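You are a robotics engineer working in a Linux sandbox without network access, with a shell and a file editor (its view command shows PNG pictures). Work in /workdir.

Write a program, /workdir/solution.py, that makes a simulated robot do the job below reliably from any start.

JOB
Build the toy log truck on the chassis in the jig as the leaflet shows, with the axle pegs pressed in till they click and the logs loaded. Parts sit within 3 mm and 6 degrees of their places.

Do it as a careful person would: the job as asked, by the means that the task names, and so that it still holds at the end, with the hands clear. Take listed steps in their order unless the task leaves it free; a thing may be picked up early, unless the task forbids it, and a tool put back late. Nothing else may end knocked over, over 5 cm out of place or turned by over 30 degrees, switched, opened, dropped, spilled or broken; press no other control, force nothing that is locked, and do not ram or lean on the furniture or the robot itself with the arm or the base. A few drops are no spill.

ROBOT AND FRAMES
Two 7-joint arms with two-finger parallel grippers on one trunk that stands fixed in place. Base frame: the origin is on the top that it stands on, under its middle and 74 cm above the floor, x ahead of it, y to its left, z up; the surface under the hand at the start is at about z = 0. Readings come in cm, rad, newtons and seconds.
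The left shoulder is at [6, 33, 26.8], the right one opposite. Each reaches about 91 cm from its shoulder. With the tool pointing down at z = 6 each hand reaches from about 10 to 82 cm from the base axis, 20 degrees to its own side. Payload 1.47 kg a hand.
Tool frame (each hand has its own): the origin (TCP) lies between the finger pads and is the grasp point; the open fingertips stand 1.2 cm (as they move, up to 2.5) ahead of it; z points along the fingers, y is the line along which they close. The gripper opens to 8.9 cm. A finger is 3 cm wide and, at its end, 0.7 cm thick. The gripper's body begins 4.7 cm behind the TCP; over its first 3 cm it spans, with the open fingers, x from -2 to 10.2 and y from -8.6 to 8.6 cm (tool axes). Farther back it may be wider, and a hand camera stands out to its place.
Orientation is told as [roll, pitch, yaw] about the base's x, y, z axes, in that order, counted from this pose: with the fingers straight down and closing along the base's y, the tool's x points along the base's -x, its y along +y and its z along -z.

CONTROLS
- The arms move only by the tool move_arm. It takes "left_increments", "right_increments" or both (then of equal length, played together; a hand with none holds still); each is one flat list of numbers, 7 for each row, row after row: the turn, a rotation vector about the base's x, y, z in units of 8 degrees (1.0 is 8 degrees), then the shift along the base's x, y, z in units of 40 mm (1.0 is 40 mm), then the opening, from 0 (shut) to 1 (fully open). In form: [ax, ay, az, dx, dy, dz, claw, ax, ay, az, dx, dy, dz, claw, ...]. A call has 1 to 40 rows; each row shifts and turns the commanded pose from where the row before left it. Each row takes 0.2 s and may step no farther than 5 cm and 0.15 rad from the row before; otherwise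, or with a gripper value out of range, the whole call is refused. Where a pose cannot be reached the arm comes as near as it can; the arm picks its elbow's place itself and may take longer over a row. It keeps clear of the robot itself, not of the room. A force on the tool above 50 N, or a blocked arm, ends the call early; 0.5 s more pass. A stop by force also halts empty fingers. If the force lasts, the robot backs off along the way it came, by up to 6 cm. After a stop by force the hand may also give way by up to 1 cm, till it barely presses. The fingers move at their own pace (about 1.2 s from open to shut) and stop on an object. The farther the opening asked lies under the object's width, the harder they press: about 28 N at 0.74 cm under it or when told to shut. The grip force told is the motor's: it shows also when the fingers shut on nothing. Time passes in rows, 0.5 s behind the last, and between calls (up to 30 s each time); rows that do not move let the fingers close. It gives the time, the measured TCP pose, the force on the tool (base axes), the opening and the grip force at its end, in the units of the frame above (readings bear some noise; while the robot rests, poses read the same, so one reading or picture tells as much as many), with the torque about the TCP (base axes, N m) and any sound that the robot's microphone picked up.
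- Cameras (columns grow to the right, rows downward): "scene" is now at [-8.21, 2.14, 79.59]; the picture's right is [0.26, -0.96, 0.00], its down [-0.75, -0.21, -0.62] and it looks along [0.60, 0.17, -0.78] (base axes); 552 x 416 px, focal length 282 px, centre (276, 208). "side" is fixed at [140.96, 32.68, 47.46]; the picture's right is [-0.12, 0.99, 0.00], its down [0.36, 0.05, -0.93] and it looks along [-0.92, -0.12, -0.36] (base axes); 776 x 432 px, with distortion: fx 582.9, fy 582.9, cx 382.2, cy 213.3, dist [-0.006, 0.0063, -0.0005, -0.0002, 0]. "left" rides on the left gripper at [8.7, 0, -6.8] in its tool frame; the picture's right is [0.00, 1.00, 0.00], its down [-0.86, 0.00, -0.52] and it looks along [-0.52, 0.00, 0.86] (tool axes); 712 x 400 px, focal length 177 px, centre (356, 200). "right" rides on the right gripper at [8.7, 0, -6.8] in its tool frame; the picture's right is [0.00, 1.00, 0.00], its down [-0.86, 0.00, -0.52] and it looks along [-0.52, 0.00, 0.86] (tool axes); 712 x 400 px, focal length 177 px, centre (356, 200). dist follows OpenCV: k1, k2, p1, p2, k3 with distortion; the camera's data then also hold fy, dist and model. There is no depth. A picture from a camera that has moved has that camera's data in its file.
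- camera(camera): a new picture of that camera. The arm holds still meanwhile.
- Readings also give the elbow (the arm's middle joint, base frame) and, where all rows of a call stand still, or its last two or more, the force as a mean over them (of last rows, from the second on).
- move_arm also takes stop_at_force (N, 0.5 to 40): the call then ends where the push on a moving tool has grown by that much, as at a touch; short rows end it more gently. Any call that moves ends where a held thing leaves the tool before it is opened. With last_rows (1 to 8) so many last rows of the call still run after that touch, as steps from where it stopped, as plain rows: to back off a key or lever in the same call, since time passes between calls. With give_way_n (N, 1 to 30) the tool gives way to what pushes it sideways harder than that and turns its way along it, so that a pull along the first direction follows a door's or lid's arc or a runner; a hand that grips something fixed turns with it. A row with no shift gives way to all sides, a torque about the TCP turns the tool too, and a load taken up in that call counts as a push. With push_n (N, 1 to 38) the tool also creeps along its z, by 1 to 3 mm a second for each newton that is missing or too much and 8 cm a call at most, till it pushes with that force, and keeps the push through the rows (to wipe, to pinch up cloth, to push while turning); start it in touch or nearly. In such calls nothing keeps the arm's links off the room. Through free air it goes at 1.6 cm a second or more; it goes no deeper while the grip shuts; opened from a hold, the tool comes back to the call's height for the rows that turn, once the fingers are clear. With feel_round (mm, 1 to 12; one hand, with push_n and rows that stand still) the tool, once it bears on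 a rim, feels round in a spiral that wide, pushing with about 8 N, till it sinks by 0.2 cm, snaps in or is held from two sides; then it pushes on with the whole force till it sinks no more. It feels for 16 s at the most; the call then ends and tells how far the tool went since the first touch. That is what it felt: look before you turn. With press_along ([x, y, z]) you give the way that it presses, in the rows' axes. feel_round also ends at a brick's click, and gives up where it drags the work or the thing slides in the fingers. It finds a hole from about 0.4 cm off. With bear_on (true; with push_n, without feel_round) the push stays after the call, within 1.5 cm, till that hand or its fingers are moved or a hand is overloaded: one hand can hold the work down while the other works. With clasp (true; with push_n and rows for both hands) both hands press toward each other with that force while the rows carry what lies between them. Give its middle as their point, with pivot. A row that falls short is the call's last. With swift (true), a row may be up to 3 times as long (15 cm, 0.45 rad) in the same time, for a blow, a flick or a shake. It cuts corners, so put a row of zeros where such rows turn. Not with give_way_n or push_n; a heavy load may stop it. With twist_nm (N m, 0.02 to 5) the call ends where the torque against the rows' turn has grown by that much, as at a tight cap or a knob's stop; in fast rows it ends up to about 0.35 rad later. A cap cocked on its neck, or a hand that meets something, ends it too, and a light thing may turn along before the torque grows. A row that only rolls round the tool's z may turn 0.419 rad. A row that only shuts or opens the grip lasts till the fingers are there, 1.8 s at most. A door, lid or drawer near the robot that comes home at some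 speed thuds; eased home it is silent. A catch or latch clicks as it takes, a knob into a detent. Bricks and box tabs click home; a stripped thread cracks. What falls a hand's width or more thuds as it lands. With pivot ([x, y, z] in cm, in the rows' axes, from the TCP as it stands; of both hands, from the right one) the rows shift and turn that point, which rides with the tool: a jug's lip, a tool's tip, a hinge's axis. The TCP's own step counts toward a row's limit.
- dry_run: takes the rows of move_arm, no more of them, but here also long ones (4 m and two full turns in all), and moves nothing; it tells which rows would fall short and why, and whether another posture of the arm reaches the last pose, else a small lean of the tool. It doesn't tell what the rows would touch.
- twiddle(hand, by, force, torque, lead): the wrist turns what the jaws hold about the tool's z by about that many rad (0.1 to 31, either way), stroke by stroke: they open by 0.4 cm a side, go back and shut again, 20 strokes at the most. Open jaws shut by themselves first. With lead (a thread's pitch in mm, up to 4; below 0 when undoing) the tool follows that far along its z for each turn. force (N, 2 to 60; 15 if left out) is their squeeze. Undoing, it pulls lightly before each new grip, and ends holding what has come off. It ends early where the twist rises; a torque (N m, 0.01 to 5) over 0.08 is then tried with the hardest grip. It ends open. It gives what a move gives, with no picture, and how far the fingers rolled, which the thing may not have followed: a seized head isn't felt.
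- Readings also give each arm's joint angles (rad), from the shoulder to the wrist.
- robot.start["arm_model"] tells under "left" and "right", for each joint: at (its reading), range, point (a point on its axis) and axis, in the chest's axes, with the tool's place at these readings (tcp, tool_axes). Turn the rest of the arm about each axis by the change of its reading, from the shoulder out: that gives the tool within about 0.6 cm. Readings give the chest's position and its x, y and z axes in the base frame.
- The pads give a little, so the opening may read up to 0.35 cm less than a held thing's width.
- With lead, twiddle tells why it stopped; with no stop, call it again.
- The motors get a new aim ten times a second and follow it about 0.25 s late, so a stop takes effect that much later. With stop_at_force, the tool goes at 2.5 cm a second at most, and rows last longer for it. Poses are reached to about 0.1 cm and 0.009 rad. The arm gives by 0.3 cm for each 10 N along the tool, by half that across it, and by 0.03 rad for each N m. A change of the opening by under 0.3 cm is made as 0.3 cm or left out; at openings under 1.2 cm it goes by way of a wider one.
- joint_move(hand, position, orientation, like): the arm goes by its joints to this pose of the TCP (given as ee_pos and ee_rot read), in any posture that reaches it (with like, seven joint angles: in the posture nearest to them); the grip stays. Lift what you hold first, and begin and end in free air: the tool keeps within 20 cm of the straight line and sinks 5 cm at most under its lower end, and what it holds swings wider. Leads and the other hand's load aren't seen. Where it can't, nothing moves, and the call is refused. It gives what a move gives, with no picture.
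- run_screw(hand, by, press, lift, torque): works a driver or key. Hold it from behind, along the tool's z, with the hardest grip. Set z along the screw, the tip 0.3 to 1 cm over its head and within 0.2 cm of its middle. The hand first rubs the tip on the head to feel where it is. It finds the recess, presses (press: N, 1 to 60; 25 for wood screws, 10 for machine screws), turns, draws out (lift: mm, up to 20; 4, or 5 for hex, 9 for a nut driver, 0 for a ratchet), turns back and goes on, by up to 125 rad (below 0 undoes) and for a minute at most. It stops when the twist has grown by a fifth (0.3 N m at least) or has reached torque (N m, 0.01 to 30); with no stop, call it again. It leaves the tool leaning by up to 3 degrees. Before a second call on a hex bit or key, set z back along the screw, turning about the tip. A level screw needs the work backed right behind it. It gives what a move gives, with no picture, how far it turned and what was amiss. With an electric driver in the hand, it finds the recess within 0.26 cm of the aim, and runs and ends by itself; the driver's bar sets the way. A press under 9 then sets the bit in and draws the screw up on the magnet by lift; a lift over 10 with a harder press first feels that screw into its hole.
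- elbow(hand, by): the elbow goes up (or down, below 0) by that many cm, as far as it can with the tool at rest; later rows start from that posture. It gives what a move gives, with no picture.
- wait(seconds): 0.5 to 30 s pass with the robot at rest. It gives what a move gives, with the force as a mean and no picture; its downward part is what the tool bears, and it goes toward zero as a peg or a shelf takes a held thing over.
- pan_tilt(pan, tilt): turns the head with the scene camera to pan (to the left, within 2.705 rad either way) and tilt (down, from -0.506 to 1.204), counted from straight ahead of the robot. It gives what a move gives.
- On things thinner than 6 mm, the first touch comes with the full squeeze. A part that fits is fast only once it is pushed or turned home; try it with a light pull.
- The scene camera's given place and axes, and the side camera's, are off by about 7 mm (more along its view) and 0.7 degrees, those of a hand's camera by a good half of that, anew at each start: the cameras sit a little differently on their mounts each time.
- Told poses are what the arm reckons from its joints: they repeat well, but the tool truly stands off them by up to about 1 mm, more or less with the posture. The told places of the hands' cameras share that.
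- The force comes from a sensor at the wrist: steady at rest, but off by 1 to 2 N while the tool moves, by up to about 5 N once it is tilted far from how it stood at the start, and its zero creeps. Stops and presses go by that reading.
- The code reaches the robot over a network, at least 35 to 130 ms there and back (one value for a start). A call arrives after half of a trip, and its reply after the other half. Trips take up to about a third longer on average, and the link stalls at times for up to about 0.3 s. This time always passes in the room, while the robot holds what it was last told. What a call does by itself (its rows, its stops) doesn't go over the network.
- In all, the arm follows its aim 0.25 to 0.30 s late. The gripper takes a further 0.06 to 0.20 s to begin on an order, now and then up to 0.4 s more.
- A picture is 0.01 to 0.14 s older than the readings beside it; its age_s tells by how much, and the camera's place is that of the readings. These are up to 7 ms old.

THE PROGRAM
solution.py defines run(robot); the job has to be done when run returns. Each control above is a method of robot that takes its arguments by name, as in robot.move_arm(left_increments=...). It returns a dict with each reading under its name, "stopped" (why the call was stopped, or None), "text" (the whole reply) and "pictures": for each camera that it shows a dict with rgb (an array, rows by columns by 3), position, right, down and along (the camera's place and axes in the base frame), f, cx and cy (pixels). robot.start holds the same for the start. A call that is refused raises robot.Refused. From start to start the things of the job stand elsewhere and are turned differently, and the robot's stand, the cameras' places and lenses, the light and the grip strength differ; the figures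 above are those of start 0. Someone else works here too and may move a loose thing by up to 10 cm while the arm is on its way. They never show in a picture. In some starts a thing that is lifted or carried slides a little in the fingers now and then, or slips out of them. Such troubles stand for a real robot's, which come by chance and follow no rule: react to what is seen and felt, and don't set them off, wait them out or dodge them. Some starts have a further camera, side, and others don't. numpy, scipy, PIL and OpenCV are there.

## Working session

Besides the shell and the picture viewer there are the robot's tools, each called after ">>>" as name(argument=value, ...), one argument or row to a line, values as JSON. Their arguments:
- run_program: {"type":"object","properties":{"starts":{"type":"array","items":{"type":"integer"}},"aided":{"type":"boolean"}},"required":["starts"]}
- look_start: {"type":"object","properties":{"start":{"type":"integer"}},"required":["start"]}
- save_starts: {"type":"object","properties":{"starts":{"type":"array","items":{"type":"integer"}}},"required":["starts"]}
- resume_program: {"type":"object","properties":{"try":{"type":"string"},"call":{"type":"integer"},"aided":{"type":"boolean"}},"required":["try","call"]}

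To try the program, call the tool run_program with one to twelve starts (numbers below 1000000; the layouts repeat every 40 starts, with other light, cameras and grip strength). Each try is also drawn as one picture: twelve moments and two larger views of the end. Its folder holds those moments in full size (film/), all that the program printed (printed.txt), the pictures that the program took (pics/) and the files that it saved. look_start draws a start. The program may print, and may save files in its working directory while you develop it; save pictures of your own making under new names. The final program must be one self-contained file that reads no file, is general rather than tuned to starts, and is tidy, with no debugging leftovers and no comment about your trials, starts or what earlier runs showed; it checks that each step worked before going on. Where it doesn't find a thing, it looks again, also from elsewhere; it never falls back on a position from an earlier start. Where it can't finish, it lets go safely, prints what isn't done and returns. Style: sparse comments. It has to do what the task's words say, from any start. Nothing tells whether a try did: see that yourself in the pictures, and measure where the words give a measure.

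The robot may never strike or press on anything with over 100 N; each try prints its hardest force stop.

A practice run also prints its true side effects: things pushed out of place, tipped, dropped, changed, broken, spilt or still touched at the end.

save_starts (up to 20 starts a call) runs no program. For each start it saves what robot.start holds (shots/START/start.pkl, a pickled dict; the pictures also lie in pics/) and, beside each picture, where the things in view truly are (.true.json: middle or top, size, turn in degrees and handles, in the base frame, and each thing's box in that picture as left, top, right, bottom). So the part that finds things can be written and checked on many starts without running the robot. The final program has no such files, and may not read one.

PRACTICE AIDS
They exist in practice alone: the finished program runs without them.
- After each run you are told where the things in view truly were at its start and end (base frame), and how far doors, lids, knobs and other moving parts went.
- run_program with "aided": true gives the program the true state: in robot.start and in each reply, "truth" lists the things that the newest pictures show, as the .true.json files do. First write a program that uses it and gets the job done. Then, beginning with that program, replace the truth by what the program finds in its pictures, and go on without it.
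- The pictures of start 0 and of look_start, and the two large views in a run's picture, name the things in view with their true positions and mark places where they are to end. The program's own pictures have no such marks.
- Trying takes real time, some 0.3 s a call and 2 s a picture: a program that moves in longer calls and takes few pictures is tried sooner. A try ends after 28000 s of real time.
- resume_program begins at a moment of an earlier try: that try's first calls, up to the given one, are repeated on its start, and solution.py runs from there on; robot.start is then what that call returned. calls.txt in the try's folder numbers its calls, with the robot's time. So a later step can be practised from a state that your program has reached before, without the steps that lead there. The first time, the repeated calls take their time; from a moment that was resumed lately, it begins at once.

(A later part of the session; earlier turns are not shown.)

```bash
cd /workdir && cat mk.sh && wc -l dev/*.py && cat dev/h_job.py
```

```text
#!/bin/sh
cd /workdir; cat dev/[a-h]_*.py dev/${1:-z_debug}.py > solution.py; python3 -c "import ast;ast.parse(open('/workdir/solution.py').read())"
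    87 dev/a_geom.py
   136 dev/b_model.py
   217 dev/c_vision.py
   147 dev/d_find.py
   155 dev/e_arm.py
    34 dev/exp0.py
   173 dev/f_plan.py
   301 dev/g_cell.py
   147 dev/g_stand.py
   569 dev/h_job.py
    45 dev/kin0.py
    59 dev/z_cab.py
    58 dev/z_debug.py
    74 dev/z_drop.py
    72 dev/z_exp.py
    68 dev/z_pegs.py
    68 dev/z_pegs0.py
    78 dev/z_pegs1.py
    74 dev/z_work.py
  2562 total


# ---------------------------------------------------------------- handling parts

# How far before its release a part can first touch something, the push (N) that seats it, and how far short it may end.
LEAD = {'wheel': 0.5, 'peg': 2.1, 'cab': 1.4, 'stake': 1.15, 'log': 2.4}
PUSH = {'wheel': 3, 'peg': 7, 'cab': 7, 'stake': 7, 'log': 2}
SHORT = {'wheel': 0.27, 'peg': 0.65, 'cab': 0.27, 'stake': 0.27, 'log': 0.9}
# A peg is let go once it is through the wheel, which then guides it as it is pressed home from behind.
PEG_STANDS_OUT = 1.3
SPOTS_AT_HAND = [(0, -11.5), (0, 11.5), (-15, -10), (-15, 10), (-8, -11.5), (-8, 11.5), (8, 11.2), (-15, 20),
                 (11.3, 10.5), (-16, -18)]
SPOTS_ASIDE = [(-15.5, 0), (-14.5, -29.5), (9, -29.5), (-16, -11.5), (-16, 11.5)]
Plan = collections.namedtuple('Plan', 'cost approach grip width pinch room end options')


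def standing_out(T, goal):
    """How far a peg whose tip is in its hole has still to go."""
    x, y, tip = apply(inv(goal) @ T, -3.4 * Z)
    return tip + 3.4 if np.hypot(x, y) < 0.7 and angle(T[:3, 2], goal[:3, 2]) < 35 and -3.9 < tip < 0.2 else np.inf


def release_poses(kind, goal):
    if kind == 'log':
        return [(shifted(goal, h * Z), 3 * h) for h in (0.1, 0.4, 0.7, 1.0, 1.3, 1.6)]
    return [(shifted(goal, PEG_STANDS_OUT * goal[:3, 2]) if kind == 'peg' else goal, 0)]


def aims(kind, goal):
    """Shifts of the aim to try one after another."""
    if kind in ('wheel', 'log'):
        return [np.copysign(0.03, goal[1, 3]) * n * Y for n in (0.7, 2.7, -1.3, 0.7, 4.7, -3.3, 1.7, -0.3, -5)]
    # A peg that comes a little high only lifts the wheel, while one that comes low jams in it.
    axis, first, centre = (Y, Z, 0.12 * Z) if kind == 'peg' else (Z, -Y, 0)
    rings = (0, [0]), (0.13, (0, 180, 60, 240, 120, 300)), (0.26, range(0, 1080, 108))
    return [centre + radius * about(axis, turn) @ first for radius, turns in rings for turn in turns]


def resting_poses(kind, spot):
    """Poses in which a part can be left on a spot of the board, with their costs."""
    if kind == 'cab':
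        faces = (np.eye(3), 0), (about(Y, -90), 8), (about(X, 90), 8), (about(X, -90), 8)
        turns = [(about(Z, yaw) @ face, cost + (yaw % 180 != 0)) for face, cost in faces for yaw in range(0, 360, 45)]
    else:
        yaws = {'stake': range(0, 360, 30), 'peg': range(0, 360, 45)}.get(kind, range(0, 180, 45))
        turns = [(about(Z, yaw) @ about(Y, 90), 0) for yaw in yaws] + [(np.eye(3), 0)] * (kind == 'wheel')
    options = []
    for turn, cost in turns:
        points = part_points(kind) @ turn.T
        low, high = points.min(0), points.max(0)
        options.append((pose([*spot - (low + high)[:2] / 2, BOARD - low[2]], turn), cost))
    return options


def lies(kind, T):
    """Whether a round part is down on the board, so that it can't fall over."""
    return kind != 'cab' and T[2, 3] < BOARD + 1.2


class Hand(Cell):
    """Takes parts and puts them in."""

    def __init__(self, robot):
        super().__init__(robot)
        self.gripped, self.doubt, self.dice = None, 0.0, np.random.default_rng(0)

    def station(self, part, options, room, lying=None):
        held, widths, _, _ = grips(part.kind)
        return Station(self.arm, part.kind, options, held, widths, self.obstacles(part), room, lying)

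    def plan(self, part, options, room=ROOM_TO_TAKE):
        """The best way to move a part to one of some poses. With room to turn, the shutting fingers turn it first."""
        held, widths, pinches, costs = grips(part.kind)
        pivot = pose(apply(part.pose, PINCHES[part.kind][0][0]))
        starts = [(pivot @ pose(turn=about(Z, turn)) @ inv(pivot) @ part.pose, abs(turn) / 10 + 4 * (room == LEAST_ROOM))
                  for turn in ((-30, -15, 15, 30) if room == ROOM_TO_TURN else (0,))]
        taking, leaving = self.station(part, starts, room, part.pose), self.station(part, options, ROOM_TO_LEAVE)
        found = cheapest([taking, leaving], costs + self.doubt * self.dice.random(len(costs)))
        if found:
            cost, g, (first, last) = found
            approach = inv(part.pose) @ taking.poses[first] @ held[g]
            return Plan(cost, approach, held[g], widths[g], pinches[g], room, leaving.poses[last], options)

    def replan(self, options):
        """The best of some poses for the held part, as it now sits in the fingers."""
        station = Station(self.arm, self.load.kind, options, inv(self.held)[None], np.array([self.arm.width]),
                          self.obstacles(), ROOM_TO_LEAVE)
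        found = cheapest([station], np.zeros(1))
        if not found:
            raise Setback(f'the {self.load.kind} sits badly in the fingers')
        return station.poses[found[2][0]]

    def plan_to_leave(self, part, stops):
        """As `plan`, for a move that need not be exact."""
        lifted = [(shifted(T, 0.6 * Z), cost + 2.4) for T, cost in stops if lies(part.kind, T)]
        rooms = ROOM_TO_TAKE, ROOM_TO_TURN if part.kind == 'cab' else LEAST_ROOM
        plans = [self.plan(part, stops + lifted, room) for room in rooms if stops]
        return min(filter(None, plans), key=lambda plan: plan.cost, default=None)

    def rests(self, part, spots):
        """The resting poses on some spots in which a part is clear of everything."""
        room = Room([s for s in self.obstacles(part) if PAINTS[s[3]] != 'board'])
        gaps = [(T, cost, room.gaps(apply(T, part_points(part.kind)), 2.5, False).min())
                for spot in spots for T, cost in resting_poses(part.kind, spot)]
        return [(T, cost + 2.5 - gap) for T, cost, gap in gaps if gap > 0.7]

    def detour(self, part, options):
        """The best move to a stop, on the board or in a holder, from which the part gets on more easily."""
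        kind, costs = part.kind, grips(part.kind)[3]
        holders = [(T, 0) for T in HOLDERS.get(kind, []) if kind in ('wheel', 'stake') and not self.taken(kind, T)]
        places = holders + self.rests(part, SPOTS_AT_HAND)
        stands = [(T, 5) for T, _ in places if kind != 'cab' and not lies(kind, T)]
        direct, onward = (self.station(part, ends, ROOM_TO_LEAVE) for ends in (options, options + stands))
        stops, least = [], np.inf
        for T, cost in places:
            stations = [self.station(part, [(T, 0)], ROOM_TO_TAKE), onward if lies(kind, T) else direct]
            found = cheapest(stations, costs, 400, least + 4 if lies(kind, T) else np.inf)
            if found:
                stops.append((T, cost + 2 * found[0] + 3))
                least = min(least, found[0]) if lies(kind, T) else least
        return self.plan_to_leave(part, stops)

    def take(self, part, plan):
        arm, kind, start = self.arm, part.kind, part.pose
        arm.opening = min(plan.width + plan.room, FULL_WIDTH)
        tool = start @ plan.approach
        self.travel(shifted(tool, 4.5 * way_out(tool)))
        view = self.look()
        seen, support = self.see(part, start, [view], belief(0.15, 3))
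        self.note('pick', part, seen, start, support, view)
        if support < 0.42 or not near(kind, seen, start, 0.4, 7):
            part.lose()
            raise Setback(f'the {kind} is not where it was')
        if part.astray or kind == 'log':
            start = self.see(part, start, [view], belief(0.06, 1) if part.astray else belief((0.01, 0.01, 0.2), 0.2, start))[0]
        tool = start @ plan.approach
        if not self.go([shifted(tool, 2 * way_out(tool)), tool], touch=10) and norm((arm.pose - tool)[:3, 3]) > 0.25:
            raise Setback(f'the fingers met something at the {kind}')
        arm.settle(tool, 0.1, 1)
        if norm((arm.pose - tool)[:3, 3]) > 0.5:
            raise Setback(f'the hand does not get to the {kind}')
        arm.grip(plan.width - 0.9)
        self.width, self.askew = plan.width, 2.8 * (plan.room == ROOM_TO_TURN)
        if not self.holding():
            part.lose()
            raise Setback(f'the fingers did not get hold of the {kind}')
        # The pads centre the part between them and leave it as it lay in their plane.
        self.held = nudged(np.eye(4), offset(inv(arm.pose) @ tool, np.eye(4)) * (1, 0, 1, 0, 1, 0)) @ inv(plan.grip)
        self.load, self.pinch, part.step = part, plan.pinch, None
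        if self.askew:
            view, turn = self.look(), offset(arm.pose @ self.held, start)
            fits = [self.see(part, nudged(start, share * turn), [view], belief((0.6, 0.6, 0.15), (3, 3, 6)), (8, 5, 3, 1.5))
                    for share in (0, 0.33, 0.67, 1)]
            self.held = inv(view.tool) @ max(fits, key=lambda fit: fit[1])[0]
            for T, support in fits: self.note('askew', part, T, start, support, view)
        self.gripped = self.held

    def way_off(self, part):
        """The shift that frees a part from where it was taken."""
        for kind, goal in STEPS:
            if kind == part.kind == 'peg' and np.isfinite(standing_out(part.pose, goal)):
                return (4.2 - standing_out(part.pose, goal)) * goal[:3, 2]
        return (LEAD[part.kind] + 1.0) * Z

    def check_load(self):
        """Looks how the part sits in the fingers, and tells whether it has slid there."""
        view, part = self.look(), self.load
        T, up = view.tool @ self.gripped, way_out(view.tool)
        pinch = pose(apply(T, self.pinch), np.column_stack([np.cross(view.tool[:3, 1], up), view.tool[:3, 1], up]))
        shape, scenes = placed(SHAPES[part.kind], inv(pinch) @ T), [(view, JIG + self.scenery(view, part))]
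        firm, loose = belief((0.04, 0.05, 0.1), (0.5, 2, 0.5), pinch), belief((0.08, 0.03, 0.5), (0.5, 12, 0.5), pinch)
        best, support = fit(shape, pinch, scenes, firm, (4, 2, 1.5), 1.5, True)
        self.note('held', part, best @ inv(pinch) @ T, T, support, view)
        most = max(support + (0.18 if part.kind == 'wheel' else 0.05), 0.55)
        for drop, pitch in itertools.product((0, 0.5, 1), (0, -10, 10, -22, 22)) if most < 1 else []:
            guess = pinch @ pose(-drop * Z, about(Y, pitch))
            seen, support = fit(shape, pinch, scenes, loose, (6, 3, 1.5), 1.5, True, guess)
            support -= 0.03 * drop + 0.002 * abs(pitch)
            if support > most:
                best, most = seen, support
        best = best @ inv(pinch) @ T
        self.held = inv(view.tool) @ best
        slid = not near(part.kind, best, T, 0.25, 3.5)
        if slid:
            self.note('SLID', part, best, T, most, view)
            self.gripped = self.held
        return slid

    def creep(self, tool, back, unloaded, limit):
        """Pushes on in short steps till the pose, a click or the force limit, and tells what is left.

        On a level way the hand keeps in line; going down it follows what guides it sideways.
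        """
        arm, eased = self.arm, 0
        for _ in range(30):
            error, force = offset(tool, arm.pose)[:3], arm.force - unloaded
            left, push = -error @ back, force @ back
            guided = back[2] > 0.5 and norm(force[:2]) > 2.5 and eased < 6
            self.note('creep', self.load, arm.pose, tool, push, None)
            if left < 0.05 or push > limit and not guided or arm.clicked:
                break
            aside = 0.03 * (force - push * back) * guided if back[2] > 0.5 else 0.7 * (error + left * back)
            step = 0 if push > limit else 0.15 if push > limit - 5 else 0.25
            eased += push > limit
            self.go([shifted(arm.target, np.clip(aside, -0.15, 0.15) - step * back)])
        return left

    def put(self, part, end, options):
        """Carries the held part over and seats it, trying round the aim where it does not go in."""
        arm, kind, lead = self.arm, part.kind, LEAD[part.kind]
        back, in_view = (end[:3, 2], lead + 2.5) if kind == 'peg' else (Z, lead + 1.3)
        apart = {'wheel': 0.8, 'log': -0.1}.get(kind, 0) * np.sign(round(end[1, 3], 1)) * Y
        self.travel(shifted(end, in_view * back + apart) @ inv(self.held), self.way_off(part))
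        clear, tries = lead + 0.25, aims(kind, end)
        for _ in range(len(tries)):
            if self.check_load():
                end, tries = self.replan(options), aims(kind, end)
                self.travel(shifted(end, in_view * back + apart) @ inv(self.held))
                self.check_load()
            tool = shifted(end, tries.pop(0) + apart * (kind == 'log')) @ inv(self.held)
            before = shifted(tool, clear * back)
            self.go([before])
            arm.settle(before, 0.2 if kind == 'log' else np.where(np.abs(back) > 0.5, 0.2, 0.06))
            unloaded, beyond = arm.force, 0.15 * (kind not in ('peg', 'log'))
            self.go([shifted(arm.target, -(clear + beyond) * back)], 0.25, touch=min(PUSH[kind] + 2, 5))
            left = self.creep(shifted(tool, -2 * beyond * back), back, unloaded, PUSH[kind]) - 2 * beyond
            self.note('insert', part, arm.pose @ self.held, end, left, None)
            if left < SHORT[kind]:
                return self.let_go(arm.pose @ self.held)
            if kind == 'peg' and left < lead - 0.4:
                return self.work_in(tool, back, unloaded)
            self.go([shifted(tool, in_view * back)], 0.5)
        raise Setback(f'the {kind} does not go in')

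    def work_in(self, tool, back, unloaded):
        """Lifts the head of a peg that binds in its wheel till it goes on; drawn out, it could drag the wheel along."""
        arm = self.arm
        for rise in 0.15 * np.arange(6):
            if rise:
                self.go([shifted(arm.target, 0.15 * Z)])
            left = self.creep(shifted(tool, rise * Z), back, unloaded, PUSH['peg'])
            self.note('worked', self.load, arm.pose, tool, left, None)
            if left < SHORT['peg']:
                break
        if rise and left > 0.25:
            # The wheel may have come up too, and must not fall back from there.
            self.go([shifted(arm.pose, -0.7 * rise * Z)], 0.2)
        self.let_go(arm.pose @ self.held)

    def let_go(self, T):
        arm = self.arm
        self.go([shifted(arm.target, np.clip((arm.pose - arm.target)[:3, 3], -0.5, 0.5) * (norm(arm.force) > 2.5))])
        arm.grip(max(self.width, arm.width) + ROOM_TO_LEAVE)
        self.load.pose, self.load = T, None
        self.go([shifted(arm.target, s * way_out(arm.target)) for s in (1, 5)])

    def push_home(self, tool, out):
< truncated lines 281-288 >
...    break
            self.go([shifted(arm.target, -0.15 * out)])
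        clicked = arm.clicked
        if clicked:
            self.go([shifted(arm.target, -0.15 * out)])
        return clicked

    def press(self, part, goal):
        """Presses a started peg home with the side of the shut fingers."""
        arm, out = self.arm, goal[:3, 2]
        tool = pose(goal[:3, 3] + 2.6 * out + (finger_reach(0) - 1.3) * Z, hand_axes(-90))
        behind = shifted(tool, 3.4 * out)
        above = shifted(behind, 4 * Z)
        arm.grip(0)
        if norm((above - arm.target)[:3, 3]) > 8:
            self.travel(above)
        self.go(arm.between(arm.target, above) + [behind], touch=10)
        part.locked = norm((arm.pose - behind)[:3, 3]) < 0.5 and self.push_home(tool, out)
        self.note('pressed', part, arm.pose, tool, part.locked, None)
        self.go([shifted(arm.pose, 0.6 * out)], 0.5)
        self.go([shifted(arm.target, 0.5 * out + 5 * Z)])
        arm.grip(4.0)
        if not part.locked:
            part.lose()
            self.jolted = True
            raise Setback('the peg did not click')

    def confirm(self, parts):
        views = [self.look()]
        for part in parts:
            if not self.is_there(part, views):
                part.lose()
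                raise Setback(f'the {part.kind} does not sit as it should')

    def start_peg(self, peg, plan, goal):
        """Brings a peg through its wheel, and looks whether both are ready for the press."""
        self.take(peg, plan)
        left, out = standing_out(peg.pose, plan.end), goal[:3, 2]
        if left < LEAD['peg']:
            tool, unloaded = shifted(plan.end, aims('peg', goal)[0]) @ inv(self.held), self.arm.force
            self.go([shifted(tool, (left + 0.1) * out)], 0.5)
            self.work_in(tool, out, unloaded)
        else:
            self.put(peg, plan.end, plan.options)
        peg.pose = shifted(goal, (peg.pose - goal)[:3, 3] @ out * out)
        wheels = [part for part in self.parts if part.kind == 'wheel' and part.step is not None]
        self.confirm([min(wheels, key=lambda wheel: norm((wheel.pose - goal)[:3, 3])), peg])

    def seat(self, part, plan, goal):
        """Puts a part in at a goal, presses it home if it is a peg, and looks whether it sits there."""
        if part.kind == 'peg':
            if plan:
                self.start_peg(part, plan, goal)
            self.press(part, goal)
        else:
            self.take(part, plan)
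            self.put(part, plan.end, plan.options)
        part.pose = goal
        self.confirm([part])

    def park(self, part, plan):
        if not plan:
            self.shove(part)
            raise Setback(f'the {part.kind} could not be taken where it lay')
        for T in HOLDERS.get(part.kind, []):
            if near(part.kind, plan.end, T, 0.1, 1):
                return self.seat(part, plan._replace(options=[(T, 0)]), T)
        self.take(part, plan)
        end = self.replan(plan.options) if self.askew else plan.end
        self.set_down(end @ inv(self.held), self.way_off(part))
        views = self.look_at(part.middle) or [self.look()]
        part.pose, support = self.see(part, part.pose, views, belief(0.4, 5), (8, 4, 2, 1.5))
        self.note('aside', part, part.pose, end, support, None)
        if support < 0.62:
            part.lose()
            raise Setback(f'the {part.kind} did not stay where it was put')

    def pushes(self, part):
        """Clear level shifts after which a part can be gripped, as (heading, length), the best first."""
        points, others = apply(part.pose, part_points(part.kind)), Room(self.obstacles(part))
        least, found = np.minimum(others.gaps(points), 0) - 0.12, []
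        for heading in heading_of(part.pose[:3, 2]) + np.arange(0, 360, 22.5):
            for length in range(1, 10):
                shift = length * about(Z, heading) @ X
                if (others.gaps(points + shift) < least).any() or part.middle[0] + shift[0] > BENCH_EDGE - 5:
                    break
                grip = length % 3 == 0 and cheapest([self.station(part, [(shifted(part.pose, shift), 0)], ROOM_TO_TAKE)],
                                                    grips(part.kind)[3], 100)
                if grip:
                    found.append((grip[0] + 0.3 * length + self.doubt * self.dice.random(), heading, length))
        return [push[1:] for push in sorted(found)]

    def stroke(self, part, heading, length):
        """The first and last pose of the shut fingers for a push, if there is room for it."""
        way, hand = about(Z, heading) @ X, hand_points(0)
        others, own = Room(self.obstacles(part)), Room(placed(SHAPES[part.kind], part.pose))
        floor, strokes = apply(part.pose, part_points(part.kind))[:, 2].min(), []
        for turn, lean, roll, side in itertools.product(range(0, 360, 90), (0, 20, -20, 40, -40), (0, 20, -20, 35, -35),
                                                        0.7 * np.arange(-3, 4)):
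            tool = pose(turn=hand_axes(heading + turn, lean) @ about(X, roll))
            tips = apply(tool, hand[0][0])
            low = tips[tips[:, 2] < tips[:, 2].min() + 1]
            place = np.r_[(part.middle - low.mean(0) + side * np.cross(Z, way))[:2], floor + 0.25 - low[:, 2].min()]
            if awkwardness(self.arm, shifted(tool, place)) < 20 and own.gaps(tips + place, 1, False).min() < -0.3:
                while own.gaps(tips + place, 1, False).min() < 0.35:
                    place -= 0.2 * way
                ends = np.array([shifted(tool, place + s * way) for s in (0, length + 0.5)])
                strokes.append((awkwardness(self.arm, ends).sum() + 2 * side ** 2 + 2 * (turn % 180 == 0), ends))
        for cost, ends in sorted(strokes, key=lambda stroke: stroke[0]):
            path = [shifted(ends[0], s * way) for s in np.linspace(0, length + 0.5, length + 2)]
            if cost < 40 and others.spare(hand, path + [shifted(T, h * Z) for T in ends for h in (2, 4)], 0) >= 0:
                return ends

    def shove(self, part):
        """Pushes a hemmed-in part out into the open."""
        arm = self.arm
        for heading, length in self.pushes(part) if part.astray else []:
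            ends = self.stroke(part, heading, length)
            if ends is not None:
                self.note('shove', part, ends[1], ends[0], heading, None)
                arm.opening = 0
                self.travel(shifted(ends[0], 4 * Z))
                arm.grip(0)
                if self.go([ends[0]], touch=6):
                    self.go([ends[1]], touch=6)
                part.pose = shifted(part.pose, (arm.pose - ends[0])[:3, 3] * (1, 1, 0))
                self.go([shifted(arm.pose, -0.4 * about(Z, heading) @ X + h * Z) for h in (0, 5)])
                part.lose()
                return

    def put_aside(self, other, part, options):
        """Moves a part to where it leaves room for another one's move."""
        lying = other.pose
        plans = [self.plan_to_leave(other, self.rests(other, [spot])) for spot in SPOTS_ASIDE
                 if norm(other.middle[:2] - spot) > 2]
        best, least = None, np.inf
        for plan in sorted(filter(None, plans), key=lambda plan: plan.cost):
            if plan.cost < least:
                other.pose = plan.end
                after = self.plan(part, options)
                other.pose, cost = lying, plan.cost + (after.cost if after else 99)
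                if cost < least:
                    best, least = plan, cost
        self.park(other, best)

    def set_down(self, tool, rise=None):
        self.travel(shifted(tool, 1.5 * Z), rise)
        self.go([shifted(tool, -0.3 * Z)], 0.3, touch=4)
        self.let_go(self.arm.pose @ self.held)

    def unload(self):
        """Lays down whatever is in the hand, as it is held, on a free spot of the board."""
        part, tool = self.load, self.arm.target
        points = apply(tool @ self.held, part_points(part.kind))
        lowest = min(points[:, 2].min(), apply(tool, hand_points(self.width)[0][0])[:, 2].min())
        room = Room(self.part_solids())
        spot = max(SPOTS_AT_HAND[:2], key=lambda spot: room.gaps(np.array([[*spot, 3.0]]), 5.0, False)[0])
        self.set_down(shifted(tool, [*spot - points.mean(0)[:2], BOARD - lowest]))
        part.lose()


# ---------------------------------------------------------------- the job

ATTEMPTS = 6
# Costs of a plan: one that is taken at once, and one above which things are rather moved first.
EASY, AWKWARD = 6, 14


class Job(Hand):
    def __init__(self, robot):
        super().__init__(robot)
        self.stand, self.pans = Stand(robot), itertools.cycle((0.2, 0.6, -0.2))
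        self.pictures = [robot.start['pictures'][name] for name in ('scene', 'left', 'right')]

    def missing(self):
        done = {part.step for part in self.parts}
        return [step for step in range(len(STEPS)) if step not in done]

    def in_the_way(self, part, goal, within):
        kind = part.kind
        shapes = [placed(SHAPES[kind], T) for T in (part.pose, goal, shifted(goal, 5 * goal[:3, 2] * (kind == 'peg')))]
        room = Room(sum(shapes, []))
        return [other for other in self.parts if other is not part and other.astray
                and room.gaps(apply(other.pose, part_points(other.kind)), within, False).min() < within]

    def prepare(self, part, goal, options):
        """A plan to put a part in, after moving its neighbours or itself where that makes it easier."""
        plan = self.plan(part, options)
        for other in self.in_the_way(part, goal, 7.0):
            if not plan or plan.cost > AWKWARD:
                self.put_aside(other, part, options)
                plan = self.plan(part, options)
        for _ in range(3):
            detour = (not plan or plan.cost > AWKWARD) and self.detour(part, options)
            if not detour or plan and 2 * plan.cost < detour.cost:
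                break
            self.park(part, detour)
            plan = self.plan(part, options)
        if not plan:
            self.shove(part)
            raise Setback(f'the {part.kind} could not be put in from where it lay')
        return plan

    def choose(self, kind, goal, options):
        """The nearest part of a kind that is easy to put in, else the nearest one."""
        spare = sorted((p for p in self.parts if p.kind == kind and p.step is None and p.pose is not None),
                       key=lambda p: norm((p.pose - goal)[:3, 3]))
        if not spare:
            raise Setback(f'no {kind} is to be found')
        for part in spare if len(spare) > 1 and norm((spare[0].pose - goal)[:3, 3]) > 3.6 else []:
            plan = self.plan(part, options)
            if plan and plan.cost < (EASY if kind == 'log' else AWKWARD):
                return part
        return min(spare, key=lambda p: kind == 'wheel' and abs(p.pose[2, 2]) > 0.7 and p.pose[2, 3] < DECK)

    def do(self, step):
        kind, goal = STEPS[step]
        options = release_poses(kind, goal)
        part = self.choose(kind, goal, options)
        for other in self.in_the_way(part, goal, 3.0):
            self.put_aside(other, part, options)
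        started = kind == 'peg' and standing_out(part.pose, goal) < PEG_STANDS_OUT + 0.35
        self.seat(part, None if started else self.prepare(part, goal, options), goal)
        part.step = step

    def clear_hand(self):
        arm = self.arm
        if self.load and self.holding():
            self.unload()
        if self.load:
            self.load.lose()
        self.load = None
        if arm.squeeze > 5:
            arm.grip(arm.width + ROOM_TO_LEAVE)
        if arm.pose[2, 3] < 15:
            arm.move([shifted(arm.target, 3 * way_out(arm.target))], 1.0)
            arm.move([arm.raised(arm.target, 16)])
        if arm.cramped(arm.pose):
            arm.park()
        arm.opening = FULL_WIDTH

    def take_stock(self, views):
        """Checks that every part is where it is thought to be, and finds those that are not."""
        for part in self.parts:
            if part.pose is not None and not self.is_there(part, views):
                part.lose()
        for part in self.parts:
            if part.pose is None and part.searches < 3 and self.find(part, views) and part.kind != 'peg':
                for step in self.missing():
                    if STEPS[step][0] == part.kind and near(part.kind, part.pose, STEPS[step][1], PLAY[part.kind], 6):
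                        part.pose, part.step = STEPS[step][1], step

    def fresh_pictures(self):
        """Pictures of the bench with the arm out of the way, and the head turned elsewhere each time."""
        self.arm.park()
        self.robot.pan_tilt(pan=next(self.pans), tilt=0.9)
        return [self.robot.camera(camera=name)['pictures'][name] for name in ('scene', 'left')]

    def find_board(self):
        """The jig's rough pose, once the other arm and the leaflet's stand are out of the way."""
        if not self.stand.aloft:
            self.stand.arm.park()
            pictures, self.pictures = self.pictures or self.fresh_pictures(), None
            jig = rough_jig(pictures)
            if not self.stand.covers_board(pictures[0], jig):
                return jig
            self.arm.park()
            self.stand.lift()
        return rough_jig(self.fresh_pictures())

    def build(self):
        """Works through the steps, and takes stock after each setback and at the end."""
        setbacks, sure = {}, False
        while not sure or self.missing():
            step = (self.missing() + [len(STEPS)])[0]
            try:
                if not sure:
                    self.clear_hand()
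                    self.take_stock(self.overview() if self.surveyed else self.survey(self.find_board()))
                    sure = True
                else:
                    self.doubt = 0.7 * setbacks.get(step, 0)
                    self.do(step)
                    sure = bool(self.missing())
            except (Setback, self.robot.Refused) as trouble:
                print(f'Setback: {trouble}')
                self.note('SETBACK ' + str(trouble), None, None, None, 0, None)
                sure, setbacks[step] = False, setbacks.get(step, 0) + 1
                if setbacks[step] >= ATTEMPTS:
                    return

    def finish(self):
        for _ in range(2):
            try:
                self.clear_hand()
                self.arm.move([self.arm.raised(self.arm.target, 25)])
                if self.stand.aloft:
                    self.arm.park()
                    self.stand.put_back(placed(JIG + self.part_solids(), self.jig))
                break
            except (Setback, self.robot.Refused) as trouble:
                print(f'Setback: {trouble}')
        missing = [STEPS[step][0] for step in self.missing()]
        print('Not in place: ' + ', '.join(f'{missing.count(kind)} x {kind}' for kind in SHAPES if kind in missing)
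              if missing else 'The truck is built.')
```

```bash
cd /workdir && sed -n 275,300p dev/h_job.py && cat dev/e_arm.py && cat dev/z_work.py
```

```text
        tool = pose(goal[:3, 3] + 2.6 * out + (finger_reach(0) - 1.3) * Z, hand_axes(-90))
        behind = shifted(tool, 3.4 * out)
        above = shifted(behind, 4 * Z)
        arm.grip(0)
        if norm((above - arm.target)[:3, 3]) > 8:
            self.travel(above)
        self.go(arm.between(arm.target, above) + [behind], touch=10)
        part.locked = norm((arm.pose - behind)[:3, 3]) < 0.5 and self.push_home(tool, out)
        self.note('pressed', part, arm.pose, tool, part.locked, None)
        self.go([shifted(arm.pose, 0.6 * out)], 0.5)
        self.go([shifted(arm.target, 0.5 * out + 5 * Z)])
        arm.grip(4.0)
        if not part.locked:
            part.lose()
            self.jolted = True
            raise Setback('the peg did not click')

    def confirm(self, parts):
        views = [self.look()]
        for part in parts:
            if not self.is_there(part, views):
                part.lose()
                raise Setback(f'the {part.kind} does not sit as it should')

    def start_peg(self, peg, plan, goal):
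        """Brings a peg through its wheel, and looks whether both are ready for the press."""


# ---------------------------------------------------------------- the arm

DOWN = np.diag([-1.0, 1.0, -1.0])
FULL_WIDTH = 8.88


class Arm:
    """One arm. Its poses are given in `frame`, which is the jig's once that is known."""

    def __init__(self, robot, hand):
        start, model = robot.start, robot.start['arm_model'][hand]
        joints = np.array(model['point'])
        wrist = np.array(model['tool_axes']) @ (model['tcp'] - joints[5])
        self.robot, self.hand, self.frame = robot, hand, np.eye(4)
        self.shoulder = start['chest position'] + joints[1] @ np.array(start['chest axes'])
        self.side = np.sign(self.shoulder[1])
        self.upper, self.fore = norm(joints[3] - joints[1]), norm(joints[5] - joints[3])
        self.kink = np.radians(angle(model['axis'][4], joints[3] - joints[5]))
        self.crank, self.length = norm(wrist[:2]), wrist[2]
        self.longest, self.dead_ends = 0.985, []
        self.read(start)
        self.aim, self.opening = self.told, FULL_WIDTH
        self.camera = inv(self.told) @ View(start['pictures'][hand]).eye

    def read(self, reply):
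        def own(name):
            return reply[f'{self.hand}_{name}']
        self.told = pose(own('ee_pos'), Rotation.from_euler('xyz', own('ee_rot')).as_matrix() @ DOWN)
        self.force = np.array(own('force')) @ self.frame[:3, :3]
        self.width, self.squeeze, self.joints = own('width'), own('grasp_force'), own('joint angles')
        self.clicked = any(sound in str(reply.get('heard')) for sound in ('snap', 'click'))
        fell_short = any('out of reach' in name for name in reply)
        if fell_short and self.strain(self.pose)[0] > 0.96:
            self.longest = min(self.longest, self.strain(self.pose)[0] - 0.005)
        elif fell_short:
            self.dead_ends.append(self.pose)
        self.stopped = reply['stopped'] or fell_short
        if self.stopped:
            self.aim = self.told

    @property
    def pose(self):
        return inv(self.frame) @ self.told

    @property
    def target(self):
        return inv(self.frame) @ self.aim

    def from_shoulder(self, place):
        return place - apply(inv(self.frame), self.shoulder)

    def posture(self, place, axis):
        """With the elbow up: the arm's stretch, the wrist's bend, and the tool's x when the wrist isn't twisted."""
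        to = self.from_shoulder(place - self.length * axis)
        level = unit(to * (1, 1, 0))
        reach = norm(to - self.crank * square_to(axis, to), axis=-1)
        ahead = unit(to - self.crank * square_to(axis, level))
        up = square_to(ahead, Z)
        cosine = (self.fore ** 2 + reach ** 2 - self.upper ** 2) / (2 * self.fore * reach)
        dip = self.kink + np.arccos(np.clip(cosine, -1, 1))
        forearm = ahead * np.cos(dip)[..., None] - up * np.sin(dip)[..., None]
        bend = np.arctan2(-dot(axis, up), dot(axis, ahead)) - dip + 0.3 * np.abs(dot(axis, np.cross(up, ahead)))
        return reach / (self.upper + self.fore), bend, square_to(axis, forearm + 0.25 * level)

    def strain(self, T):
        stretch, bend, straight = self.posture(T[..., :3, 3], T[..., :3, 2])
        return stretch, bend, np.arctan2(-dot(straight, T[..., :3, 1]), dot(straight, T[..., :3, 0]))

    def cramped(self, T):
        """Whether the hand or the wrist is so near the shoulder, or behind it, that the arm may meet itself."""
        ends = np.array([self.from_shoulder(T[..., :3, 3] - back * T[..., :3, 2]) for back in (0, self.length)])
        return ((norm(ends[..., :2], axis=-1) < 22) | (ends @ self.frame[0, :3] < 0)).any(0)

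    def within_reach(self, T):
        """The pose, drawn toward the shoulder as far as is needed to leave the arm some slack."""
        inward = -0.5 * unit(self.from_shoulder(T[:3, 3]) * (1, 1, 0))
        for _ in range(30):
            if self.strain(T)[0] < self.longest - 0.012:
                break
            T = shifted(T, inward)
        return T

    def raised(self, T, height):
        return self.within_reach(shifted(T, Z * max(height - T[2, 3], 0)))

    def crooked(self, by):
        """Whether the upper arm has rolled by so much, or the wrist has turned over."""
        return abs(self.joints[2]) > by or abs(self.joints[4]) > 2 or self.joints[5] < 0

    def between(self, a, b):
        """Poses from a to b along which the wrist keeps off its end stops."""
        first, last = self.strain(a)[2], self.strain(b)[2]
        turn = abs(last - first) + np.radians(angle(a[:3, 2], b[:3, 2]))
        count = int(max(norm(b[:3, 3] - a[:3, 3]) / 3.8, turn / 0.13)) + 1
        path = []
        for s in np.arange(1, count + 1) / count:
            place, axis = a[:3, 3] + s * (b - a)[:3, 3], unit(a[:3, 2] + s * (b - a)[:3, 2])
            x = rot(axis * (first + s * (last - first))) @ self.posture(place, axis)[2]
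            path.append(pose(place, np.column_stack([x, np.cross(axis, x), axis])))
        return path

    def rows(self, path, pace):
        rows, here = [], self.aim
        for T in path:
            step = offset(self.frame @ T, here)
            if rows and norm(step) < 1e-3:
                continue
            count = int(max(norm(step[:3]) / pace, norm(step[3:]) / min(0.145, pace / 8))) + 1
            rows += [[*step[3:] / count / np.radians(8), *step[:3] / count / 4, self.opening / FULL_WIDTH]] * count
            here = self.frame @ T
        return np.array(rows), here

    def play(self, rows, **options):
        for first in range(0, len(rows), 40):
            increments = {f'{self.hand}_increments': np.ravel(rows[first:first + 40]).tolist()}
            self.read(self.robot.move_arm(**increments, **options))
            if self.stopped:
                return False
        return True

    def move(self, path, pace=4.0, touch=None):
        """Follows the poses; tells whether it got to the end without a stop."""
        rows, self.aim = self.rows(path, pace)
        return self.play(rows, **({'stop_at_force': touch} if touch else {}))

    def grip(self, opening):
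        self.opening = float(np.clip(opening, 0, FULL_WIDTH))
        self.play(np.array([[0, 0, 0, 0, 0, 0, self.opening / FULL_WIDTH]]))

    def settle(self, T, within, turns=2):
        """Moves the aim till the measured place is that of T, within so much along each axis."""
        for _ in range(turns):
            error = offset(T, self.pose)[:3]
            if (np.abs(error) < within).all():
                break
            self.move([shifted(self.target, np.clip(0.8 * error, -0.3, 0.3))])

    def park(self):
        """Goes up and out to its own side."""
        up = self.raised(self.target, 38)
        place = apply(inv(self.frame), [*self.shoulder[:2] + (26, 14 * self.side), 40])
        self.move([up, pose(place, up[:3, :3])])

    def swing(self, T, wrist=None):
        """Goes by the joints to a pose, with the elbow up and the last three joints near `wrist`."""
        aim = self.frame @ T
        x, y, _ = aim[:3, 3] - self.length * aim[:3, 2] - self.shoulder
        turn = Rotation.from_matrix(aim[:3, :3] @ DOWN).as_euler('xyz')
        like = np.r_[-self.side * np.arctan2(y, x), 0, 0, 1.5, wrist or (0, 1.5, -self.side * self.strain(T)[2])]
        reply = self.robot.joint_move(hand=self.hand, position=aim[:3, 3].tolist(), orientation=turn.tolist(),
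                                      like=like.tolist())
        self.aim = aim
        self.read(reply)


import pickle, time, traceback, os
np.set_printoptions(precision=2, suppress=True, linewidth=200)
class Logger:
    def __init__(s, robot):
        s.robot=robot; s.start=robot.start; s.Refused=robot.Refused; s.n=-1;s.f=open('log.pkl','wb');s.add(('start',{},s.pack(robot.start))); s.truth=robot.start.get('truth'); s.t=0
        s.out=open('notes.txt','w')
    def pack(s,r):
        r=dict(r)
        if r.get('pictures'): r['pictures']={k:{**v,'rgb':cv2.imencode('.png',np.array(v['rgb']))[1]} for k,v in r['pictures'].items()}
        return r
    def say(s,*a): print(f'[{s.n} {s.t:.0f}s]',*a,file=s.out,flush=True)
    def __getattr__(s,name):
        def call(**k):
            try: r=getattr(s.robot,name)(**k)
            except s.Refused as e:
                s.add((name,k,{'refused':str(e)})); s.say('REFUSED',name,e); raise
            s.add((name,k,s.pack(r))); s.t=r.get('t',s.t)
            if r.get('truth'): s.truth=r['truth']
            if name!='camera':
                extra=[l for l in r['text'].split('\n') if l and not l.startswith(('left_','right_','chest','head pan','t:','left joints','stopped in row'))]
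                extra=[l for l in extra if not l.startswith(('stops so far','right joints'))]
                if extra: s.say('TEXT',name,*extra)
                if r.get('stopped') and 'as much as was asked' not in r['stopped']: s.say('STOP',r['stopped'])
            return r
        return call
    def add(s,e): s.n+=1;pickle.dump(e,s.f);s.f.flush()
class Debug(Job):
    def note(s,tag,part,T,ref,value,view):
        r=s.robot;a=s.arm
        if T is None: return r.say(tag,f'{value:.2f}')
        d=offset(T,ref)
        if r.truth and part and view is not None:
            m=apply(T,skin(part.kind)[2]);own=[(apply(inv(s.jig),t['centre'])-m,t['tilt'],t['yaw']) for t in r.truth if part.kind in t['name'].replace('log truck','') and 'centre' in t]
            if own: e,tilt,yaw=min(own,key=lambda o:norm(o[0]));tag+=f' <{e[0]:.2f} {e[1]:.2f} {e[2]:.2f} t{tilt:.0f} y{yaw-45:.0f}>'
        r.say(tag,part.kind if part else '-',d[:3],np.degrees(d[3:]).round(1),f'{value:.2f}',*(['F',a.force.round(1),'w',a.width] if view is None else ['jig',offset(inv(s.jig)@a.frame,np.eye(4))[:3],f'{view.support:.2f}']))
    def take(s,part,plan):
        start,grip,width=part.pose,plan.approach,plan.width;T=start@grip;st,bd,tw=s.arm.strain(T);pt=apply(inv(grip),plan.pinch)
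        s.robot.say('TAKE',part.kind,start[:3,3],f'px {pt[0]:.2f} depth {finger_reach(width)-pt[2]:.2f} head {np.degrees(np.arctan2(T[1,0],T[0,0])):.0f} lean {np.degrees(np.arcsin(T[2,0])):.0f} roll {np.degrees(np.arcsin(T[2,1])):.0f} st {st:.2f} bend {bd:.2f} tw {np.degrees(tw):.0f} cost {plan.cost:.1f} w {width} room {plan.room}')
        super().take(part,plan)
    def calibrate(s,views):
        ok=super().calibrate(views)
        s.robot.say('JIG',s.jig[:3,3].round(2).tolist(),np.degrees(rotvec(s.jig)),'cam',s.arm.camera[:3,3],np.array([v.support for v in views]))
        return ok
    def overview(s):
        v=super().overview();s.robot.say('OVERVIEW',np.array([x.support for x in v]));return v

def run(robot):
    r=Logger(robot);r.start=dict(robot.start)
    if not r.start.get('pictures') or 'right' not in r.start['pictures']:
        r.start['pictures']={n:robot.camera(camera=n)['pictures'][n] for n in ('scene','left','right')}
    job=Debug(r);arm=job.arm
    job.jig=arm.frame=pose(JIGAT,about(Z,45));arm.read(r.start)
    for p,(k,T) in zip([p for p in job.parts if p.kind=='wheel'],STEPS): p.pose=T
    goal=min([g for k,g in STEPS if k=='peg'],key=lambda g:norm((g-arm.pose)[:3,3]));out=goal[:3,2]
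    peg=[p for p in job.parts if p.kind=='peg'][2];job.load=peg;job.width=1.46;arm.opening=.56
    job.held=inv(arm.pose)@shifted(goal,(1.3+LEFT)*out+.12*Z);arm.aim=arm.frame@shifted(arm.pose,-.2*out)
    def tell(tag):
        s=f'{tag} {arm.pose[:3,3]} F{arm.force.round(1)}'
        for t in r.truth or []:
            c=apply(inv(job.jig),t['centre']) if 'centre' in t else None
            if c is not None and norm((c-goal[:3,3])[:2])<5 and ('peg' in t['name'] or 'wheel' in t['name']): s+=f" | {t['name'][-5:]} {c[1:]} t{t['tilt']}"
        print(s)
    go=job.go
    def go2(*a,**k):
        x=go(*a,**k)
        if 0: tell('')
        return x
    job.go=go2
    try:
        job.work_in(shifted(arm.pose,-LEFT*out),out,np.zeros(3));tell('let go')
        job.press(peg,goal);tell('pressed')
    except Setback as e: print(e)
```

```bash
cd /workdir && cat tmp/mkfinal.py && ls && ls -d */ | head -50
```

```text
import glob, re
s = ''.join(open(f).read() for f in sorted(glob.glob('/workdir/dev/[a-h]_*.py')))
def sub(a, b, n=1):
    global s
    assert s.count(a) == n, (a, s.count(a))
    s = s.replace(a, b)

# notes
sub("            for T, support in fits: self.note('askew', part, T, start, support, view)\n", '')
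sub('''
    def note(self, *args):
        pass
''', '', 2)
s = re.sub(r'(?m)^ *self\.note\(.*\n', '', s)
assert 'note(' not in s

# spacing
s = re.sub(r'\n{4,}', '\n\n\n', s)
sub('\n\ndef rough_jig', '\n\n# ---------------------------------------------------------------- finding things\n\ndef rough_jig')
s = re.sub(r'\n+(# -{20})', r'\n\n\n\1', s)

# long lines
sub('''        costs[(down > 0.15 * ahead) | (down < -0.8 * ahead) | (arm.strain(tools)[0] > 0.96) | arm.cramped(tools)] = np.inf
''', '''        costs[(down > 0.15 * ahead) | (down < -0.8 * ahead)] = np.inf
        costs[(arm.strain(tools)[0] > 0.96) | arm.cramped(tools)] = np.inf
''')
sub('''        starts = [(pivot @ pose(turn=about(Z, turn)) @ inv(pivot) @ part.pose, abs(turn) / 10 + 4 * (room == LEAST_ROOM))
                  for turn in ((-30, -15, 15, 30) if room == ROOM_TO_TURN else (0,))]
''', '''        turns, extra = (-30, -15, 15, 30) if room == ROOM_TO_TURN else (0,), 4 * (room == LEAST_ROOM)
        starts = [(pivot @ pose(turn=about(Z, turn)) @ inv(pivot) @ part.pose, abs(turn) / 10 + extra)
                  for turn in turns]
''')
sub('''            start = self.see(part, start, [view], belief(0.06, 1) if part.astray else belief((0.01, 0.01, 0.2), 0.2, start))[0]
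''', '''            prior = belief(0.06, 1) if part.astray else belief((0.01, 0.01, 0.2), 0.2, start)
            start = self.see(part, start, [view], prior)[0]
''')
sub('''            view, turn = self.look(), offset(arm.pose @ self.held, start)
            fits = [self.see(part, nudged(start, share * turn), [view], belief((0.6, 0.6, 0.15), (3, 3, 6)), (8, 5, 3, 1.5))
                    for share in (0, 0.33, 0.67, 1)]
            self.held = inv(view.tool) @ max(fits, key=lambda fit: fit[1])[0]
''', '''            view, turn = self.look(), offset(arm.pose @ self.held, start)
            prior = belief((0.6, 0.6, 0.15), (3, 3, 6))
            fits = [self.see(part, nudged(start, share * turn), [view], prior, (8, 5, 3, 1.5))
                    for share in (0, 0.33, 0.67, 1)]
            self.held = inv(view.tool) @ max(fits, key=lambda found: found[1])[0]
''')
sub('''                grip = length % 3 == 0 and cheapest([self.station(part, [(shifted(part.pose, shift), 0)], ROOM_TO_TAKE)],
                                                    grips(part.kind)[3], 100)
''', '''                end = [(shifted(part.pose, shift), 0)]
                grip = length % 3 == 0 and cheapest([self.station(part, end, ROOM_TO_TAKE)], grips(part.kind)[3], 100)
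''')

# a part that is in the fingers already needs no check against them
sub('''    """The tool poses that the grips lead to at the poses where a part is taken or left."""

    def __init__(self, arm, kind, options, held, widths, solids, room, lying=None):
        self.kind, self.held, self.widths, self.room, self.lying = kind, held, widths, room, lying
''', '''    """The tool poses that the grips lead to at the poses where a part is taken or left."""

    def __init__(self, arm, kind, options, held, widths, solids, room, lying=None, in_hand=False):
        self.kind, self.held, self.widths, self.room = kind, held, widths, room
        self.lying, self.in_hand = lying, in_hand
''')
sub('spare >= 0 and len(self.held) > 1 and', 'spare >= 0 and not self.in_hand and')
sub('''                          self.obstacles(), ROOM_TO_LEAVE)
''', '''                          self.obstacles(), ROOM_TO_LEAVE, in_hand=True)
''')

# local names that hide functions
sub('''    near, far = -o / d - size / np.abs(d), -o / d + size / np.abs(d)
    t = near.max(1)
    return np.where((t < far.min(1)) & (t > 0), t, np.inf), -np.eye(3)[near.argmax(1)] * np.sign(d)
''', '''    enter, leave = -o / d - size / np.abs(d), -o / d + size / np.abs(d)
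    t = enter.max(1)
    return np.where((t < leave.min(1)) & (t > 0), t, np.inf), -np.eye(3)[enter.argmax(1)] * np.sign(d)
''')
sub('''        near = np.flatnonzero(to @ to - (ways @ to) ** 2 < size @ size)
        if len(near):
            t, n = (hit_cone if round_ else hit_box)(-to @ T[:3, :3], rays[near] @ T[:3, :3], size)
            first = t < depth[near]
            near = near[first]
            depth[near], paint[near], normal[near] = t[first], own, n[first] @ T[:3, :3].T
''', '''        hits = np.flatnonzero(to @ to - (ways @ to) ** 2 < size @ size)
        if len(hits):
            t, n = (hit_cone if round_ else hit_box)(-to @ T[:3, :3], rays[hits] @ T[:3, :3], size)
            first = t < depth[hits]
            hits = hits[first]
            depth[hits], paint[hits], normal[hits] = t[first], own, n[first] @ T[:3, :3].T
''')
sub('''        near, close, wide = tone(colours[1::2]) - tone(colours[::2])
        keep = (norm(near, axis=1) > 0.13) & (far[2:4].min(0) > depth - 0.15)
        keep &= ((unit(near) * unit(close)).sum(1) > 0.7) & (norm(close, axis=1) > 0.5 * norm(near, axis=1))
''', '''        contrast, close, wide = tone(colours[1::2]) - tone(colours[::2])
        keep = (norm(contrast, axis=1) > 0.13) & (far[2:4].min(0) > depth - 0.15)
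        keep &= (dot(unit(contrast), unit(close)) > 0.7) & (norm(close, axis=1) > 0.5 * norm(contrast, axis=1))
''')
sub('contrasts = [near]', 'contrasts = [contrast]')
sub('np.where((unit(near) * unit(wide)).sum(1)[keep] > 0.7', 'np.where(dot(unit(contrast), unit(wide))[keep] > 0.7')
sub('''        near = ((self.centre + self.span + limit > points.min(0))
                & (self.centre - self.span - limit < points.max(0))).all(1)
''', '''        by = ((self.centre + self.span + limit > points.min(0))
              & (self.centre - self.span - limit < points.max(0))).all(1)
''')
sub('zip(self.round[near], self.turn[near], self.centre[near], self.size[near])',
    'zip(self.round[by], self.turn[by], self.centre[by], self.size[by])')

s = '''"""Builds the toy log truck: wheels, axle pegs, cab, stakes and logs, in the leaflet's order.

The jig and the parts are found by fitting models of them to the camera's pictures. The left hand does the
building and checks each step by sight, feel or sound. After a setback it takes stock of the bench and goes on.
"""
''' + s + '''

def run(robot):
    job = Job(robot)
    try:
        job.build()
    finally:
        job.finish()
'''
open('/workdir/fin/solution.py', 'w').write(s)
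dev
fin
mk.sh
pics
runs
shots
solution.py
start0
tmp
dev/
fin/
pics/
runs/
shots/
start0/
tmp/
```

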